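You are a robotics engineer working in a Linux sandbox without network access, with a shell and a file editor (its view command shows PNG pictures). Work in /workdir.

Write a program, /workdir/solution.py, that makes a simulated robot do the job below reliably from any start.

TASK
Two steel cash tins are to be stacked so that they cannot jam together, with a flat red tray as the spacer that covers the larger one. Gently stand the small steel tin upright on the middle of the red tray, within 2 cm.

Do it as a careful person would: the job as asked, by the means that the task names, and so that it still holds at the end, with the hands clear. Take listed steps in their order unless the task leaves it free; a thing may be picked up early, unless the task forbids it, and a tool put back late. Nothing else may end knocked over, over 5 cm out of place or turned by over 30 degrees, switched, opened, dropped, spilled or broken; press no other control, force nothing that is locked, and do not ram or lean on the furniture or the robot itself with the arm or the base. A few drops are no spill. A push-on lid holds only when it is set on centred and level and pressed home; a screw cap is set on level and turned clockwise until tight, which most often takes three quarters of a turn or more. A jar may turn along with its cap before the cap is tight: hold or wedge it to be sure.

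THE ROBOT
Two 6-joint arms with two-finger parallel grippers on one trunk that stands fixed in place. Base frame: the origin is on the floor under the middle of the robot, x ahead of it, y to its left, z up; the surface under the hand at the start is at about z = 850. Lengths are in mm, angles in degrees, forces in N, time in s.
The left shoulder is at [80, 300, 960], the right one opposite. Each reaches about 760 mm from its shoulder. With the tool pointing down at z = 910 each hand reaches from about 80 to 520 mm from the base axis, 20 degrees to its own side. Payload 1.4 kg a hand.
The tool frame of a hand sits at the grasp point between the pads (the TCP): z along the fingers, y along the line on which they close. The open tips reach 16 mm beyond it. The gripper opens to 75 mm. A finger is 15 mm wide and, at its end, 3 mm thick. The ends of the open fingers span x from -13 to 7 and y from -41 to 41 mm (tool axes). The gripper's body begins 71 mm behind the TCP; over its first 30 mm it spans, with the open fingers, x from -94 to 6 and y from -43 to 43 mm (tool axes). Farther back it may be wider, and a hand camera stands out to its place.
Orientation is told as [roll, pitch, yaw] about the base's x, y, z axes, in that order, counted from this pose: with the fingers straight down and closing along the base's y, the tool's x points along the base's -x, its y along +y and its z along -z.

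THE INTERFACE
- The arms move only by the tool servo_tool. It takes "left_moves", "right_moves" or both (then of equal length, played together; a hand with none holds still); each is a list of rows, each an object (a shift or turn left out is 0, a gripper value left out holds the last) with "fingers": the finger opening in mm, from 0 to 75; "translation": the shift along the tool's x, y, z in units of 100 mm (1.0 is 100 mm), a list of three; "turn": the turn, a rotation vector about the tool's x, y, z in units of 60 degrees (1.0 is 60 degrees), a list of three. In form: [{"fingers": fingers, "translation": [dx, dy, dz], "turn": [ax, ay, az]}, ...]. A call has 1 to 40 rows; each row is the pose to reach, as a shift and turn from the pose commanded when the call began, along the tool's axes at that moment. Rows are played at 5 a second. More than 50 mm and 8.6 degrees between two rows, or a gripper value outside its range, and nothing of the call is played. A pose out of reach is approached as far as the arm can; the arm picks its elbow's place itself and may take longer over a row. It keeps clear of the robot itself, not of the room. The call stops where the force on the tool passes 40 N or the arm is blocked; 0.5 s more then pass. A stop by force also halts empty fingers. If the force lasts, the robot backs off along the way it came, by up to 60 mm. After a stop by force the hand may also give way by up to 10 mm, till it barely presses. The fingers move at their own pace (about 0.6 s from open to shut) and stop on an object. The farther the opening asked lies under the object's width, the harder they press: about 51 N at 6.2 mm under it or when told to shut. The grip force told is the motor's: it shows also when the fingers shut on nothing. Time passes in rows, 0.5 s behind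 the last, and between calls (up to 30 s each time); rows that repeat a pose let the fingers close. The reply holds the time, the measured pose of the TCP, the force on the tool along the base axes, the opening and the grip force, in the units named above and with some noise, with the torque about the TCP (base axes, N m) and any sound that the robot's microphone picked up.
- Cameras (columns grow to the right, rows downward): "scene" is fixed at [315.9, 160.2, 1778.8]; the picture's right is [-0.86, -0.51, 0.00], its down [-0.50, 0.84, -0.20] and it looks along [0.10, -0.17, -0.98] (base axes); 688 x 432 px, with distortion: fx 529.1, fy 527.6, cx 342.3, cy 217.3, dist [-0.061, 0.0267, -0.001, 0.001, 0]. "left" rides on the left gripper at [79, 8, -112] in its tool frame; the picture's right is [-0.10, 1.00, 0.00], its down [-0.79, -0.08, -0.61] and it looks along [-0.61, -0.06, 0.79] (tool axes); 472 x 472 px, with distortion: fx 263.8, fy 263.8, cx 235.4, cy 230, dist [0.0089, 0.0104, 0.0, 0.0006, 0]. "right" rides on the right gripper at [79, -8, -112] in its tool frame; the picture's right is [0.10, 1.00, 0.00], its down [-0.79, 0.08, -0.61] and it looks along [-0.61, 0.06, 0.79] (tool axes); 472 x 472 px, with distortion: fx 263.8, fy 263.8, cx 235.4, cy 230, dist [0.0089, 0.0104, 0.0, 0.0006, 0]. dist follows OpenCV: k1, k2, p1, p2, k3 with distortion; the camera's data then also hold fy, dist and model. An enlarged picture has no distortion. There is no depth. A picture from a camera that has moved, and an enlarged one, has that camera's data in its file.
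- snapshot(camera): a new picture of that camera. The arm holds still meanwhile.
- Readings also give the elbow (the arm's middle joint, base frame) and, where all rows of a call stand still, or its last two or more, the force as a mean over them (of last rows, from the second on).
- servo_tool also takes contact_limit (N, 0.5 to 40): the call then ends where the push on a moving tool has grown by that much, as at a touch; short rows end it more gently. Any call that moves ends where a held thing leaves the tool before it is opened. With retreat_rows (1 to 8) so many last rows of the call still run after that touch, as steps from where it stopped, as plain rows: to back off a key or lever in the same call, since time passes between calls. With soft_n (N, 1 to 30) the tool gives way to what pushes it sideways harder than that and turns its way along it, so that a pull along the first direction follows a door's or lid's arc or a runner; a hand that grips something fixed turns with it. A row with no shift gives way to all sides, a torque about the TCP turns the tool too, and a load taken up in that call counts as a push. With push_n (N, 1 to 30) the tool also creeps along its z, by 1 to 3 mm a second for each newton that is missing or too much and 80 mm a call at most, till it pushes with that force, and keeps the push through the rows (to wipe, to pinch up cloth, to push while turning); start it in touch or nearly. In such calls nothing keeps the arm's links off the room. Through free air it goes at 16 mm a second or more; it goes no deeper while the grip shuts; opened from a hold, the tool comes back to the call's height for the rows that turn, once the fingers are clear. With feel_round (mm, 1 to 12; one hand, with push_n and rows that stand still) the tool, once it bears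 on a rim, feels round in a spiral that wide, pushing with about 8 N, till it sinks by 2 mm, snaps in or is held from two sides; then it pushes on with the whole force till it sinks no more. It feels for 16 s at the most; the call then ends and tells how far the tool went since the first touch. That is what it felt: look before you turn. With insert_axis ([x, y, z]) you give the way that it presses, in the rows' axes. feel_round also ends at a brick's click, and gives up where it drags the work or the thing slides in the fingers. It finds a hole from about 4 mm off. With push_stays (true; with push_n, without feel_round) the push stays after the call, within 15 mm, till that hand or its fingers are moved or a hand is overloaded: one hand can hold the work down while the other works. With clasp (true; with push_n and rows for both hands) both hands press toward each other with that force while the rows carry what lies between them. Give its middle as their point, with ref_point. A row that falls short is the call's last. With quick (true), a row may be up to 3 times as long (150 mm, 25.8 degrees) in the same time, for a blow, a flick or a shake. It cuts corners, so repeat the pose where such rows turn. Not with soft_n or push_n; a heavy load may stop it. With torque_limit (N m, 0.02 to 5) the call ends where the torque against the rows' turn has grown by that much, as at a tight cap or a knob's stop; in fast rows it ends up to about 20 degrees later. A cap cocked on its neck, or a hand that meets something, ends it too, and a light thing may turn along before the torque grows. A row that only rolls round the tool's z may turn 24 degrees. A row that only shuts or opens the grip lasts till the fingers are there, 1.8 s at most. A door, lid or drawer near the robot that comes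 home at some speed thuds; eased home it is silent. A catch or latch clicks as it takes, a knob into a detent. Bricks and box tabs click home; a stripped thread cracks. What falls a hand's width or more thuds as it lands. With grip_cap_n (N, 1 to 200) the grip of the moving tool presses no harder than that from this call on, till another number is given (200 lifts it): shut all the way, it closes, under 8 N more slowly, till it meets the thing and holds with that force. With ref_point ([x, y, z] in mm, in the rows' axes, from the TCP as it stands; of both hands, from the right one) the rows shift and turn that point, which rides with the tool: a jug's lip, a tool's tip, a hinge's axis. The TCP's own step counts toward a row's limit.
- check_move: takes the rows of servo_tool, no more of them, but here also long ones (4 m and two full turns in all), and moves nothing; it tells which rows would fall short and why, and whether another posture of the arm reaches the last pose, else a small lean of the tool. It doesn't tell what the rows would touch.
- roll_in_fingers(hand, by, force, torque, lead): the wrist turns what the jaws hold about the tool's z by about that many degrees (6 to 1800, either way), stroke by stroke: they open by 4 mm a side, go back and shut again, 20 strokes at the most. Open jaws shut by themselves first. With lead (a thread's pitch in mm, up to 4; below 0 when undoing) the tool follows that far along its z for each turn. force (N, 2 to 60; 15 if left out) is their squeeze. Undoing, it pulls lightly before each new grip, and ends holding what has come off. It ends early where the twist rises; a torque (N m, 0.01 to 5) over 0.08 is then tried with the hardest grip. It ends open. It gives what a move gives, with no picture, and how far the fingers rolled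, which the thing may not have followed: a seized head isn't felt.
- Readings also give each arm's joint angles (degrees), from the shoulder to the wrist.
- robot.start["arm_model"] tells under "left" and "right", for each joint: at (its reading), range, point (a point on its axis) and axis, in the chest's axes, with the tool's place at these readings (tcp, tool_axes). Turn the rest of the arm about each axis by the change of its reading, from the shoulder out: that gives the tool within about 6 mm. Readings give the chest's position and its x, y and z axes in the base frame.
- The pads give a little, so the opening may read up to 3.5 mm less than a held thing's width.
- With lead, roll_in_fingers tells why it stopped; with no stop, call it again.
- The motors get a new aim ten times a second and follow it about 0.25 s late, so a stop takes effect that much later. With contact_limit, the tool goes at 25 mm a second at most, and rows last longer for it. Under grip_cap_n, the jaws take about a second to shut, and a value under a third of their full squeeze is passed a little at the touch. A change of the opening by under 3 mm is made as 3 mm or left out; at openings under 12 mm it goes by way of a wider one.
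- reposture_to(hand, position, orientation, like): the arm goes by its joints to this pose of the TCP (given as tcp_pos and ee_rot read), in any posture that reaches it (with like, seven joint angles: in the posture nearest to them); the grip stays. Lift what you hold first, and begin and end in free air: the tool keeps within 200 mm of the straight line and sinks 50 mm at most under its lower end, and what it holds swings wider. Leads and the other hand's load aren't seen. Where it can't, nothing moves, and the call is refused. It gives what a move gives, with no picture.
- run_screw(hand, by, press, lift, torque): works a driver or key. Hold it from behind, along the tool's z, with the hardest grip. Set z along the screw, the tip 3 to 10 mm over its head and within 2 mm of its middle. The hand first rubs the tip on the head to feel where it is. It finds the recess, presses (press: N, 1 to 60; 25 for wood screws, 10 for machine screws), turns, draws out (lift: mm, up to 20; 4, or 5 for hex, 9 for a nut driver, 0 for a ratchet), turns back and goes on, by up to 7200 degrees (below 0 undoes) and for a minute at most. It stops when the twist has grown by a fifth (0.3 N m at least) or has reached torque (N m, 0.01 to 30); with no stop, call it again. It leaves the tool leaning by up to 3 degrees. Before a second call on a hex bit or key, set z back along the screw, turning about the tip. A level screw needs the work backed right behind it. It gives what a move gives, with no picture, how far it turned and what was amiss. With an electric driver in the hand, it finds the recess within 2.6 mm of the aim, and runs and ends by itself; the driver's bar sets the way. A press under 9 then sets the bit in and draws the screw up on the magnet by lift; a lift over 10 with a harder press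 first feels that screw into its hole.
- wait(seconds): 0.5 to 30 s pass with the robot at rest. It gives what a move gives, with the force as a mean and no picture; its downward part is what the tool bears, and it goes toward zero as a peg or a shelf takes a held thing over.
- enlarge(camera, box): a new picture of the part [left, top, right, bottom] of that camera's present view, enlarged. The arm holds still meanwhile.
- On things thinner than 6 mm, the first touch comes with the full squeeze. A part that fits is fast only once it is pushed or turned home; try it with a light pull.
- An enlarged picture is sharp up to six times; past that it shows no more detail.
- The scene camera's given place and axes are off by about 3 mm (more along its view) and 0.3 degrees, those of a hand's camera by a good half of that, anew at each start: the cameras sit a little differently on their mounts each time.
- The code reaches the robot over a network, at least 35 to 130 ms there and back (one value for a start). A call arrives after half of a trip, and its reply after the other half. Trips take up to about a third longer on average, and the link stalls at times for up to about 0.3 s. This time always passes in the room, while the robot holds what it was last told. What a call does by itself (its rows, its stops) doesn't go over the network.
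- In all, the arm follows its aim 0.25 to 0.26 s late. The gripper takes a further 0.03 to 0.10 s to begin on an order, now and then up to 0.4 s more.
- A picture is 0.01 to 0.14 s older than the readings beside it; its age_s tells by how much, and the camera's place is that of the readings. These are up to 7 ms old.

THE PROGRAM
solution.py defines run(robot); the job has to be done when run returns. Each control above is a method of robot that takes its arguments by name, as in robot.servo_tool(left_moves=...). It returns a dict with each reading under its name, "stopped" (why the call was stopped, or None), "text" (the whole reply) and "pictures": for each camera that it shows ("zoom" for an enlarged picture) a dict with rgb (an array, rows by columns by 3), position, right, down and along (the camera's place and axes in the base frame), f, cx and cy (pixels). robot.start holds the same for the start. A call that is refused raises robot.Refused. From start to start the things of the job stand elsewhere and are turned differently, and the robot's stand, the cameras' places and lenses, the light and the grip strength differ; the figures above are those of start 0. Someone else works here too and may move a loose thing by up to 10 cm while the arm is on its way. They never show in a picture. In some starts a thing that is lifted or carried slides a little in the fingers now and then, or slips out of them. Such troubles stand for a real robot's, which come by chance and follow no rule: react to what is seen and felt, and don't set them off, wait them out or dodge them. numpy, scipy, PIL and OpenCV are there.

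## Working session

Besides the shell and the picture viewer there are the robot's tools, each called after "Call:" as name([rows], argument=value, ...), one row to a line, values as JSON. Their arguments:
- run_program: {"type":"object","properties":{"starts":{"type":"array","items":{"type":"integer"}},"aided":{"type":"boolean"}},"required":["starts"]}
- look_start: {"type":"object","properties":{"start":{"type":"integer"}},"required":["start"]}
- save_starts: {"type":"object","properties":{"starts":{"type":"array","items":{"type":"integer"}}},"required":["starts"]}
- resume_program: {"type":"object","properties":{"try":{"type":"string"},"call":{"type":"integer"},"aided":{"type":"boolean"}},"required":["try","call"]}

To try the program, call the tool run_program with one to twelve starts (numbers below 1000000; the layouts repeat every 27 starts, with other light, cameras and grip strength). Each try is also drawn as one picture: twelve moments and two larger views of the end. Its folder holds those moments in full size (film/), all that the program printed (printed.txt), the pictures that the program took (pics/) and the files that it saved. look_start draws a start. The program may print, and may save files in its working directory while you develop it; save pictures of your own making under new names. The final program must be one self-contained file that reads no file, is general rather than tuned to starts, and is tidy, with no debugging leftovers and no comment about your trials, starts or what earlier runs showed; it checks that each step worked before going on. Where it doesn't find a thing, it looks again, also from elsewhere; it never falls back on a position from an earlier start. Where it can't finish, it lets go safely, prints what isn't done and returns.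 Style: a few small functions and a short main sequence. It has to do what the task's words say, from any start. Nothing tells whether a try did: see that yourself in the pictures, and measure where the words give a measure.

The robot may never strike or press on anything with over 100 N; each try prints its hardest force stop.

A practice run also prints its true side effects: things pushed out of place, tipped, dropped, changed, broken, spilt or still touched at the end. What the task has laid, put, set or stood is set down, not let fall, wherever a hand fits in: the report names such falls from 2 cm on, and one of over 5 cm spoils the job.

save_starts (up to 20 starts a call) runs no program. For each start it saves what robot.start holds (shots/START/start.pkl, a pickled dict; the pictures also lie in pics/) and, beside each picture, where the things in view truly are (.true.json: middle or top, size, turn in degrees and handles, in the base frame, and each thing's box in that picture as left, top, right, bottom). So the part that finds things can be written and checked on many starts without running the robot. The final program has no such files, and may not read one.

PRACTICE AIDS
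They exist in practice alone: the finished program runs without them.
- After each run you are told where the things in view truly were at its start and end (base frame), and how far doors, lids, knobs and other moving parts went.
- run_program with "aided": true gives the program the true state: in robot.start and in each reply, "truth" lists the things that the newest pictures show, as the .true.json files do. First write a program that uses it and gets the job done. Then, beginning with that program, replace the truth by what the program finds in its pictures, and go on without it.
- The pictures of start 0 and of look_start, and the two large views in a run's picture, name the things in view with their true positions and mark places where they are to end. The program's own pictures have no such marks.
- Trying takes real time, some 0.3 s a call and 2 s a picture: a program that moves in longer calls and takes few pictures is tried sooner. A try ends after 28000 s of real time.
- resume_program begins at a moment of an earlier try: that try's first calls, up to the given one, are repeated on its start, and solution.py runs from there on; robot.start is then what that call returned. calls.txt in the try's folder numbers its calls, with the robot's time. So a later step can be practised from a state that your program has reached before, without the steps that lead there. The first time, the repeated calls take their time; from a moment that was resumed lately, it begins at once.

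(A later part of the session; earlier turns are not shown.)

```bash
cd /workdir && md5sum solution.py && wc -l solution.py && cat solution.py
```

```text
e901b649eb63d0daa0d8f6951d9464ad  solution.py
572 solution.py
"""Stand the small steel tin upright on the middle of the red tray.

The scene camera finds the tin and the tray. One hand pinches a side wall of the tin, its own
camera guiding it, and lowers the tin until the tray takes it. The scene camera checks the result.
A thing's frame lies in the middle of its foot. Lengths are in mm, angles in degrees.
"""
from collections import namedtuple
from itertools import product

import cv2
import numpy as np
from numpy.linalg import inv, norm
from scipy.spatial.transform import Rotation

Thing = namedtuple("Thing", "name length width height corner red frame")
TIN = Thing("tin", 68.0, 84.0, 34.0, 6.0, False, None)
TRAY = Thing("tray", 160.0, 110.0, 12.0, 12.0, True, None)
COUNTER_Z = 850.0
TRAY_Z = COUNTER_Z + 34.0
TRAY_WALL = 4.0
AREA = (300.0, 780.0, -460.0, 460.0)  # x and y ranges that are searched
CELL = 2.0
UP = np.array([0.0, 0.0, 1.0])

TILT = 45.0  # of the fingers, forward from straight down
GRIP_DEPTH = 8.0  # of the grasp point under the tin's rim
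OPENING = 32.0
STAND_OFF = (-70, 0, 80)
CARRY = 50.0  # the carried tin's foot over the tray's foot
CREEP = 3.0  # the soft arm slides forward as the tray takes the tin
SPARE_REACH = 30.0
ATTEMPTS = 6

# Expected errors of a guess: three shifts, then three turns, in the base axes.
LEVEL = np.array([5, 5, 6, 0.2, 0.2, 3])
ROUGH = np.array([6, 8, 6, 3, 3, 3])
CLOSE = np.array([3, 4, 2.5, 1.2, 1.2, 1.2])
IN_HAND = np.array([3, 3, 3, 3, 4, 2])


class Setback(Exception):
    """A step did not work."""


# ---------------------------------------------------------------- geometry

def pose(position=(0, 0, 0), yaw=0.0, pitch=0.0, roll=0.0):
    frame = np.eye(4)
    frame[:3, :3] = Rotation.from_euler("xyz", [roll, pitch, yaw], degrees=True).as_matrix()
    frame[:3, 3] = position
    return frame


def apply(frame, points):
    return np.asarray(points, float) @ frame[:3, :3].T + frame[:3, 3]


def yaw_of(frame):
    return np.degrees(np.arctan2(frame[1, 0], frame[0, 0]))


def difference(start, end):
    """The shift and the rotation vector from one frame to another, in the first one's axes."""
    change = inv(start) @ end
    return change[:3, 3], Rotation.from_matrix(change[:3, :3]).as_rotvec(degrees=True)


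def shifted(frame, shift):
    return pose(shift) @ frame


def facings(thing):
    """The same thing in each frame whose x axis runs along a wall and away from the robot."""
    for quarters in range(4):
        frame = thing.frame @ pose(yaw=90 * quarters)
        length, width = (thing.width, thing.length) if quarters % 2 else (thing.length, thing.width)
        if abs(yaw_of(frame)) < 70:
            yield thing._replace(length=length, width=width, frame=frame)


def ring(thing):
    """Points round a thing's foot and their outward normals, as a list of four sides."""
    sides = []
    for k in range(4):
        out, half = np.roll([thing.length / 2, thing.width / 2], k)
        along = np.linspace(thing.corner - half, half - thing.corner, int(half / 2.5))
        points = [[out, t, 0] for t in along] + [[out - 0.29 * thing.corner, half - 0.29 * thing.corner, 0]]
        normals = [[1, 0, 0]] * len(along) + [[0.707, 0.707, 0]]
        sides.append(np.hstack([apply(pose(yaw=90 * k), points), apply(pose(yaw=90 * k), normals)]))
    return sides


def corners(thing):
    unit = np.array(list(product((-0.5, 0.5), (-0.5, 0.5), (0, 1))))
    return apply(thing.frame, unit * [thing.length, thing.width, thing.height])


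def outside(thing, points):
    """How far points lie outside a thing's footprint; below 0 inside it."""
    local = apply(inv(thing.frame), points)[..., :2]
    return np.max(np.abs(local) - [thing.length / 2, thing.width / 2], -1)


# ---------------------------------------------------------------- vision

def project(picture, points):
    """Pixel places (column, row) of points in the base frame."""
    rays = points - picture["position"]
    depth = np.maximum(rays @ picture["along"], 1.0)
    x, y = rays @ picture["right"] / depth, rays @ picture["down"] / depth
    k1, k2, p1, p2, k3 = picture.get("dist", np.zeros(5))
    r2 = np.minimum(x * x + y * y, 2.0)
    radial = 1 + r2 * (k1 + r2 * (k2 + r2 * k3))
    u = x * radial + 2 * p1 * x * y + p2 * (r2 + 2 * x * x)
    v = y * radial + 2 * p2 * x * y + p1 * (r2 + 2 * y * y)
    return np.stack([u * picture["f"] + picture["cx"], v * picture.get("fy", picture["f"]) + picture["cy"]], -1)


def sample(image, pixels):
    pixels = pixels.astype(np.float32)
    return cv2.remap(image, pixels[..., 0], pixels[..., 1], cv2.INTER_LINEAR)


def red_mask(rgb):
    """1 on the large red patches of a picture, with their holes filled."""
    r, g, b = np.moveaxis(cv2.GaussianBlur(rgb.astype(np.float32), (0, 0), 0.8), -1, 0)
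    red = np.uint8(r - g - 1.5 * np.abs(g - b) > 0.2 * (r + 25))
    patches = cv2.findContours(red, cv2.RETR_EXTERNAL, cv2.CHAIN_APPROX_SIMPLE)[0]
    areas = [cv2.contourArea(patch) for patch in patches]
    large = [patch for patch, area in zip(patches, areas) if area > 0.1 * max(areas)]
    return cv2.drawContours(np.zeros(red.shape, np.float32), large, -1, 1, cv2.FILLED)


def edge_field(rgb, thing):
    """Thin edges; each holds its doubled normal direction, scaled by its strength (0 to 1)."""
    if thing.red:
        image = cv2.GaussianBlur(red_mask(rgb), (0, 0), 1.0)[..., None]
    else:
        image = np.log(cv2.GaussianBlur(rgb.astype(np.float32), (0, 0), 0.8) + 20)
    tensor = ((np.gradient(image, axis=1) + 1j * np.gradient(image, axis=0)) ** 2).mean(-1)
    size, normal = np.sqrt(np.abs(tensor)).astype(np.float32), np.angle(tensor) / 2
    grid = np.dstack(np.meshgrid(np.arange(size.shape[1]), np.arange(size.shape[0])))
    step = np.dstack([np.cos(normal), np.sin(normal)])
    ridge = (size >= sample(size, grid + step)) & (size > sample(size, grid - step))
    weight = ridge * np.clip((size - 0.01) / 0.04, 0, 1)
    return (weight[..., None] * np.dstack([np.cos(2 * normal), np.sin(2 * normal)])).astype(np.float32)


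def spread(field, blur):
    return cv2.GaussianBlur(field, (0, 0), blur) * np.float32(blur * 2.5)


def outline(thing, eye, bevel=0.5):
    """The edges seen from eye, in the thing's own frame: points, directions, and which are the far rim."""
    foot, normals = np.hsplit(np.vstack(ring(thing)), 2)
    along = np.cross(UP, normals)
    facing = np.sum((eye - foot) * normals, 1) > 0
    top = ~facing if thing.red else np.ones_like(facing)
    inset = foot - bevel * normals
    points, directions = [inset[top] + (thing.height - bevel) * UP], [along[top]]
    from_above = eye[2] > norm(eye[:2])
    if from_above and not thing.red:
        # The outer walls mirror the ground, so only the inner floor's edge shows.
        points.append((foot - 3 * normals + 2.5 * UP)[~facing])
        directions.append(along[~facing])
    else:
        points.append(inset[facing] + bevel * UP)
        directions.append(along[facing])
    if not from_above:
        bearing = np.angle((foot - eye)[:, :2] @ [1, 1j] / -(eye[:2] @ [1, 1j]))
        heights = np.arange(5, thing.height - 3, 4)[:, None]
        for flank in (bearing.argmin(), bearing.argmax()):
            points.append(foot[flank] + heights * UP)
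            directions.append(np.ones_like(heights) * UP)
    return np.vstack(points), np.vstack(directions), np.flatnonzero(~facing[top])


def evolve(merit, layers, scatter):
    """The six numbers of greatest merit, bred from a scatter round zero on ever sharper layers."""
    rng = np.random.default_rng(0)
    trials = np.vstack([np.zeros(6), rng.normal(size=(3000, 6)) * scatter])
    for layer in layers:
        for _ in range(4):
            best = trials[np.argsort(-merit(trials, layer))[:80]]
            parents = best[rng.integers(len(best), size=(3, 600))]
            trials = np.vstack([best, parents[0] + 0.6 * (parents[1] - parents[2])])
    return best[:10].mean(0, keepdims=True)


def fit(picture, thing, sigma, pivot, hidden=None):
    """The frame near the thing's whose outline lies best on the picture's edges, and how well (0 to 1).

    The turns of sigma are about pivot; hidden holds the corners of what stands in front.
    """
    visible = np.ones(picture["rgb"].shape[:2], np.float32)
    if hidden is not None:
        hull = cv2.convexHull(project(picture, hidden).astype(np.int32))
        visible = cv2.erode(cv2.fillConvexPoly(visible, hull, 0), np.ones((7, 7)))
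    field = edge_field(picture["rgb"], thing) * visible[..., None]

    def frames_of(trials):
        change = np.tile(np.eye(4), (len(trials), 1, 1))
        change[:, :3, :3] = Rotation.from_rotvec((trials * sigma)[:, 3:], degrees=True).as_matrix()
        change[:, :3, 3] = pivot + (trials * sigma)[:, :3] - change[:, :3, :3] @ pivot
        return change @ thing.frame

    def match(frames, edges):
        eyes = inv(frames)[:, :3] @ np.append(picture["position"], 1)
        points, directions, far_rim = outline(thing, eyes[0])
        turns = frames[:, :3, :3].transpose(0, 2, 1)
        placed = points @ turns + frames[:, None, :3, 3]
        pixels = project(picture, placed)
        tangent = (project(picture, placed + directions @ turns) - pixels) @ [1, 1j]
        agreement = np.clip(-(sample(edges, pixels) @ [1, 1j] * np.exp(-2j * np.angle(tangent))).real, 0, 1)
        # Seen edge on, the far rim would count the near one's edge again.
        agreement[:, far_rim] *= np.clip((eyes[:, 2:] - thing.height) / 8, 0.5, 1)
        weights = np.sqrt(np.abs(tangent[0])) * sample(visible, pixels[:1])[0]
        return agreement @ weights / max(weights.sum(), 30)

    def merit(trials, edges):
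        return match(frames_of(trials), edges) - 0.004 * np.sum(trials ** 2, 1)

    layers = [spread(field, blur) for blur in (8, 6, 4.5, 3.2, 2.3, 1.7, 1.3)]
    searches = [evolve(merit, layers[first:], scatter) for first, scatter in ((0, 1.3), (2, 1.0), (4, 0.5))]
    best = max(searches, key=lambda trial: merit(trial, layers[-1]))
    return frames_of(best)[0], merit(best, layers[-1])[0]


def candidates(picture, thing, z):
    """The three level frames at height z that best show all four sides of the thing's rim, with their scores."""
    x, y = np.meshgrid(np.arange(*AREA[:2], CELL), np.arange(*AREA[2:], CELL))
    top_view = sample(picture["rgb"], project(picture, np.dstack([x, y, np.full_like(x, z + thing.height)])))
    edges = spread(edge_field(top_view, thing), 1.3) @ [1, 1j]
    yaws, half = np.arange(-90, 90, 5), int(max(thing.length, thing.width) * 0.7 / CELL)
    scores = np.ones((len(yaws), *x.shape), np.float32)
    for (score, yaw), (k, side) in product(zip(scores, yaws), enumerate(ring(thing))):
        columns, rows = np.rint(apply(pose(yaw=yaw), side[:, :3])[:, :2] / CELL + half).astype(int).T
        kernel = np.zeros((2 * half + 1, 2 * half + 1), np.float32)
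        kernel[rows, columns] = 1 / len(side)
        across = np.clip((edges * np.exp(-2j * np.radians(yaw + 90 * k))).real, 0, 1).astype(np.float32)
        score *= 0.1 + cv2.filter2D(across, -1, kernel, borderType=cv2.BORDER_CONSTANT)
    for _ in range(3):
        k, row, column = np.unravel_index(scores.argmax(), scores.shape)
        place = x[row, column], y[row, column], z
        yield scores[k, row, column], pose(place, yaws[k])
        scores[:, np.hypot(x - place[0], y - place[1]) < 40] = 0


def close_up(robot, camera, picture, point):
    """An enlarged picture that shows about 240 mm round a point."""
    half = 120 * picture["f"] / norm(point - picture["position"])
    size = np.array(picture["rgb"].shape[1::-1])
    middle = np.clip(project(picture, point), half, size - half)
    box = np.clip([middle - half, middle + half], 0, size)
    return robot.enlarge(camera=camera, box=[int(edge) for edge in box.flat])["pictures"]["zoom"]


def confirm(robot, camera, picture, thing, spots):
    """The thing at that one of the likely spots where a close-up best shows its outline, or None."""
    found, best = None, 0.55
    for likeness, spot in spots:
        if likeness < 0.4 * max(likeness for likeness, _ in spots):
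            continue
        zoom = close_up(robot, camera, picture, spot[:3, 3])
        frame, score = fit(zoom, thing._replace(frame=spot), LEVEL, spot[:3, 3])
        if score > best:
            ray = frame[:3, 3] - picture["position"]
            found, best = thing._replace(frame=shifted(frame, ray / ray[2] * (spot - frame)[2, 3])), score
    return found


def bare_spots(robot, tin, tray):
    """The tin as it would stand beside the tray, wherever the scene camera shows bare counter."""
    picture = robot.snapshot(camera="scene")["pictures"]["scene"]
    plain = np.float32(norm(edge_field(picture["rgb"], TIN), axis=-1) < 0.9)
    patch = np.dstack(np.meshgrid(np.arange(-50, 50, CELL), np.arange(-60, 60, CELL), 0))
    x, y = tray.frame[:2, 3]
    for back, aside in product((40, 80, 0), np.sign(tin.frame[1, 3] - y) * np.array([155, 185])):
        spot = tin._replace(frame=pose((x - back, y + aside, COUNTER_Z), yaw_of(tray.frame)))
        points = apply(spot.frame, patch)
        if np.maximum(sample(plain, project(picture, points)), outside(tin, points) < 25).mean() > 0.992:
            yield spot


def find_both(robot, camera, tray=None):
    """The tin, on the tray or on the counter, and the tray, which may be known already; None for what is missing."""
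    picture = robot.snapshot(camera=camera)["pictures"][camera]
    tray = confirm(robot, camera, picture, TRAY, list(candidates(picture, TRAY, TRAY_Z))) or tray
    if tray is None:
        return None, None
    spots = [spot for z in (COUNTER_Z, TRAY_Z + TRAY_WALL) for spot in candidates(picture, TIN, z)
             if (outside(tray, spot[1][:3, 3]) < 0) == (z > COUNTER_Z)]
    return confirm(robot, camera, picture, TIN, spots), tray


# ---------------------------------------------------------------- the arms

class Arm:
    """One arm. Its pose is the reading, turned by the lean that its camera has measured."""

    def __init__(self, robot, hand):
        self.robot, self.hand, self.side = robot, hand, 1 if hand == "left" else -1
        self.reply, self.lean = robot.start, np.eye(4)
        self.busy = False  # it has left its resting place
        self.put_back_at = None  # while it holds the tin: the tool's pose for setting it down safely

    def reading(self, lean=np.eye(4)):
        roll, pitch, yaw = self.reply[self.hand + "_ee_rot"]
        return pose(self.reply[self.hand + "_tcp_pos"]) @ lean @ pose((0, 0, 0), yaw, pitch, roll) @ pose(pitch=180)

    @property
    def tool(self):
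        return self.reading(self.lean)

    @property
    def height(self):
        return self.tool[2, 3]

    @property
    def width(self):
        return self.reply[self.hand + "_width"]

    @property
    def push(self):
        return self.reply[self.hand + "_force"][2]

    def row(self, target, part=1.0):
        shift, turn = difference(self.reading(), target)[0], difference(self.tool, target)[1]
        return {"translation": (part * shift / 100).tolist(), "turn": (part * turn / 60).tolist()}

    def play(self, rows):
        self.busy = True
        self.reply = self.robot.servo_tool(**{self.hand + "_moves": rows})
        if self.put_back_at is not None and self.width < 0.7:
            self.put_back_at = None
            raise Setback("the tin is not in the fingers")
        if self.reply["stopped"]:
            raise Setback(self.reply["stopped"])

    def move(self, target, pace=20):
        """One straight move, at pace mm a row."""
        shift, turn = difference(self.tool, target)
        count = int(np.clip(np.ceil(max(norm(shift) / pace, norm(turn) / 5)), 1, 39))
        self.play([self.row(target, min(k / count, 1)) for k in range(1, count + 2)])

    def go(self, target, pace=20, within=5):
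        """Move until the readings are at the target: the soft joints fall short of each move."""
        shortfall = np.zeros(3)
        for _ in range(5):
            shift, turn = difference(self.tool, target)
            if norm(shift) < within and norm(turn) < within / 2:
                return
            if norm(shortfall) > 70:
                raise Setback(f"the {self.hand} hand does not get there")
            self.move(target, pace)
            shortfall += (target - self.tool)[:3, 3]

    def lift_off(self):
        """The first centimetre upward, in short moves: a long one swerves as it begins."""
        target = shifted(self.tool, 11 * UP)
        for _ in range(12):
            if self.height > target[2, 3] - 4:
                return
            self.move(target, pace=6)

    def rise_to(self, height):
        """Up and a little back, away from the arm's full stretch, where it would swing."""
        self.go(shifted(self.tool, max(height - self.height, 0) * np.array([-0.6, 0, 1])), pace=14, within=10)

    def fingers(self, *openings):
        self.play([{"fingers": opening} for opening in openings])

    def stretch(self, target):
        """From the shoulder to the wrist, seen from above."""
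        return (apply(target, [0, 0, -150]) - [80, self.side * 300, 0]) * [1, 1, 0]

    def reaches(self, targets):
        """Whether the arm gets to these poses with some reach to spare."""
        outward = [self.stretch(target) / norm(self.stretch(target)) for target in targets]
        rows = [self.row(shifted(target, SPARE_REACH * way)) for target, way in zip(targets, outward)]
        reply = self.robot.check_move(**{self.hand + "_moves": rows})
        return f"{self.hand} hand would fall short" not in reply

    def look(self):
        return self.robot.snapshot(camera=self.hand)["pictures"][self.hand]

    def see(self, picture, thing, sigma, hidden=None):
        """The thing where this hand's picture shows it, which has to be near where it is expected."""
        to_reading = self.reading() @ inv(self.tool)
        hidden = hidden and apply(to_reading, corners(hidden))
        guess = thing._replace(frame=to_reading @ thing.frame)
        frame, score = fit(picture, guess, sigma, self.tool[:3, 3], hidden)
        if score < 0.45 or norm((frame - guess.frame)[:3, 3]) > 5 * sigma[1]:
            raise Setback(f"the {thing.name} is not where it was expected")
        return thing._replace(frame=inv(to_reading) @ frame)

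    def level(self, thing):
        """Learn the hand's lean from a thing that stands level; gives the thing with the lean taken out."""
        before, upright = self.tool, np.eye(4)
        upright[:3, :3] = Rotation.from_rotvec(np.cross(thing.frame[:3, 2], UP)).as_matrix()
        self.lean = upright @ self.lean
        return thing._replace(frame=self.tool @ inv(before) @ thing.frame)

    def park(self):
        """Up and out of the tin, then back to the arm's own side."""
        self.lift_off()
        self.fingers(OPENING)
        self.rise_to(975)
        self.go(pose((310, self.side * 330, 1000), pitch=180 - TILT), pace=30, within=40)
        self.busy = False


# ---------------------------------------------------------------- the job

def survey(robot, arms):
    """The tin and the tray: from the scene camera, again with the arms aside, then from each hand."""
    tin, tray = find_both(robot, "scene")
    if tin is None:
        for arm in arms:
            arm.park()
        tin, tray = find_both(robot, "scene")
    for arm in arms:
        if tin is None:
            arm.go(pose((420, arm.side * 60, 1060), pitch=155), pace=30, within=10)
            tin, tray = find_both(robot, arm.hand, tray)
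            arm.park()
    if tin is None:
        raise Setback(f"the {'tin' if tray else 'tray'} is not to be seen")
    return tin, tray


def choose_grip(arms, tin, goal, tray):
    """The arm, its grip in the tin's frame and the facings of tin and goal that reach best, or None."""
    options = []
    for arm, side, start, end in product(arms, (1, -1), facings(tin), facings(goal)):
        wall = side * (start.width / 2 - 1.5)
        finger = wall + side * (OPENING / 2 + 5)
        low_parts = apply(start.frame, [[20, finger, 0], [-25, finger, 0], [-135, wall, 0]])
        if start.frame[2, 3] < TRAY_Z and np.any(outside(tray, low_parts) < [8, 8, 30]):
            continue
        # The slight roll presses the tin's far side down; the other way the pinch would flick it up.
        grip = pose((0, wall, TIN.height - GRIP_DEPTH), roll=2 * side) @ pose(pitch=180 - TILT)
        frames = start.frame, end.frame
        stretch = max(norm(arm.stretch(frame @ grip)) for frame in frames)
        options.append((stretch + sum(abs(yaw_of(frame)) for frame in frames), arm, grip, start, end))
    for _, arm, grip, start, end in sorted(options, key=lambda option: option[0]):
        if arm.reaches([thing.frame @ pose(offset) @ grip for thing in (start, end) for offset in (STAND_OFF, 5 * UP)]):
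            return arm, grip, start, end
    return None


def pick_up(arm, tin, grip):
    """Home in on the tin's wall and pinch it; gives the tin as the hand last saw it."""
    arm.rise_to(965)
    arm.fingers(OPENING)
    stations = (STAND_OFF, 25, 20, ROUGH), ((-10, 0, 42), 15, 5, CLOSE), ((0, 0, 0), 8, 3.5, CLOSE)
    for offset, pace, within, sigma in stations:
        for _ in range(3):
            arm.go(tin.frame @ pose(offset) @ grip, pace, within * 0.6)
            tin = arm.level(arm.see(arm.look(), tin, sigma))
            miss = norm(difference(arm.tool, tin.frame @ pose(offset) @ grip)[0])
            if miss < within:
                break
        if miss > within + 5:
            raise Setback("the hand does not line up with the tin")
    arm.fingers(20, 12, 12, 0, 0)
    if arm.width < 0.7:
        raise Setback("the fingers missed the tin's wall")
    arm.put_back_at = arm.tool
    return tin


def line_up(arm, tin, held, tray):
    """Carry the tin to just over the tray's middle; gives the tool's pose for standing it there."""
    stations = ((-45, 0, CARRY), 16, 9, ROUGH), ((-CREEP, 0, 22), 10, 4, CLOSE / [1, 1, 2, 2, 2, 2])
    for offset, pace, within, sigma in stations:
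        for _ in range(3):
            arm.go(tray.frame @ pose(offset) @ inv(held), pace, within * 0.7)
            picture = arm.look()
            tin = arm.see(picture, tin._replace(frame=arm.tool @ held), IN_HAND)
            held = inv(arm.tool) @ tin.frame
            tray = arm.level(arm.see(picture, tray, sigma, hidden=tin))
            shift, turn = difference(arm.tool @ held, tray.frame @ pose(offset))
            if norm(shift) < within and norm(turn) < 4:
                break
    return tray.frame @ pose((-CREEP, 0, TRAY_WALL)) @ inv(held)


def lower(arm, resting):
    """Lower in short steps until the hand stops following; tells whether that is at the resting pose."""
    lag, gap, borne = 0.0, arm.height - resting[2, 3], False
    while lag < (4 if borne else 35):
        step = np.clip(gap / 3, 3, 6)
        course = shifted(resting, gap * UP) if gap > 3 and lag < 12 else arm.tool
        arm.move(shifted(course, -step * UP), pace=3)
        sunk = resting[2, 3] + gap - arm.height
        gap -= sunk
        lag = lag + step - sunk if sunk < 1.5 else 0.0
        borne = gap < 4 or (gap < 18 and arm.push > 6)
    if lag > 12:
        # Take the push off, or the hand would plunge as the fingers open.
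        arm.move(shifted(arm.tool, (lag - 8) * UP))
    return gap < 4


def let_go(arm):
    """Open only a little, so that the outer finger stays off the tray's rim."""
    arm.put_back_at = None
    arm.fingers(12.5, 12.5)


def clear(arm):
    """Set the tin down if the hand still holds it, and take the hand away."""
    if arm.put_back_at is not None:
        arm.lift_off()
        arm.rise_to(TRAY_Z + CARRY + TIN.height)
        arm.go(shifted(arm.put_back_at, (arm.height - arm.put_back_at[2, 3]) * UP))
        lower(arm, arm.put_back_at)
        let_go(arm)
    if arm.busy:
        arm.park()


def put_on_tray(arm, grip, tin, tray):
    """Pick the tin up, line it up over the tray and stand it there."""
    seen = pick_up(arm, tin, grip)
    held = inv(arm.tool) @ seen.frame
    tray = tray._replace(frame=shifted(tray.frame, (seen.frame - tin.frame)[:3, 3]))
    arm.lift_off()
    arm.rise_to(tray.frame[2, 3] + CARRY + grip[2, 3])
    if not lower(arm, line_up(arm, seen, held, tray)):
        raise Setback("the tin does not come down on the tray's floor")
    let_go(arm)


def bring_closer(arm, grip, tin, spot):
    """Pick the tin up and set it down at the spot."""
    seen = pick_up(arm, tin, grip)
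    arm.put_back_at = shifted(spot.frame, (seen.frame - tin.frame)[:3, 3]) @ inv(seen.frame) @ arm.tool
    clear(arm)


def move_tin(robot, arms, tin, tray):
    """Onto the tray; if no hand reaches both, first to a spot on the counter for the other hand."""
    if plan := choose_grip(arms, tin, tray, tray):
        return put_on_tray(*plan)
    for spot in bare_spots(robot, tin, tray):
        if choose_grip(arms, spot, tray, tray) and (plan := choose_grip(arms, tin, spot, tray)):
            return bring_closer(*plan)
    raise Setback("no hand reaches the tin")


def stands_on_middle(tin, tray):
    offset = apply(inv(tray.frame), tin.frame[:3, 3])
    return norm(offset[:2]) < 14 and outside(tray, corners(tin)).max() < -TRAY_WALL


def run(robot):
    arms = [Arm(robot, "left"), Arm(robot, "right")]
    for attempt in range(ATTEMPTS + 2):  # the last two rounds only let go and look
        try:
            for arm in arms:
                clear(arm)
            tin, tray = survey(robot, arms)
            if stands_on_middle(tin, tray):
                print("Done: the tin stands on the middle of the tray.")
                return
            if attempt < ATTEMPTS:
                move_tin(robot, arms, tin, tray)
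        except (Setback, robot.Refused) as reason:
            print(f"Setback: {reason}.")
    print("Not done: the tin does not stand on the middle of the tray.")
```

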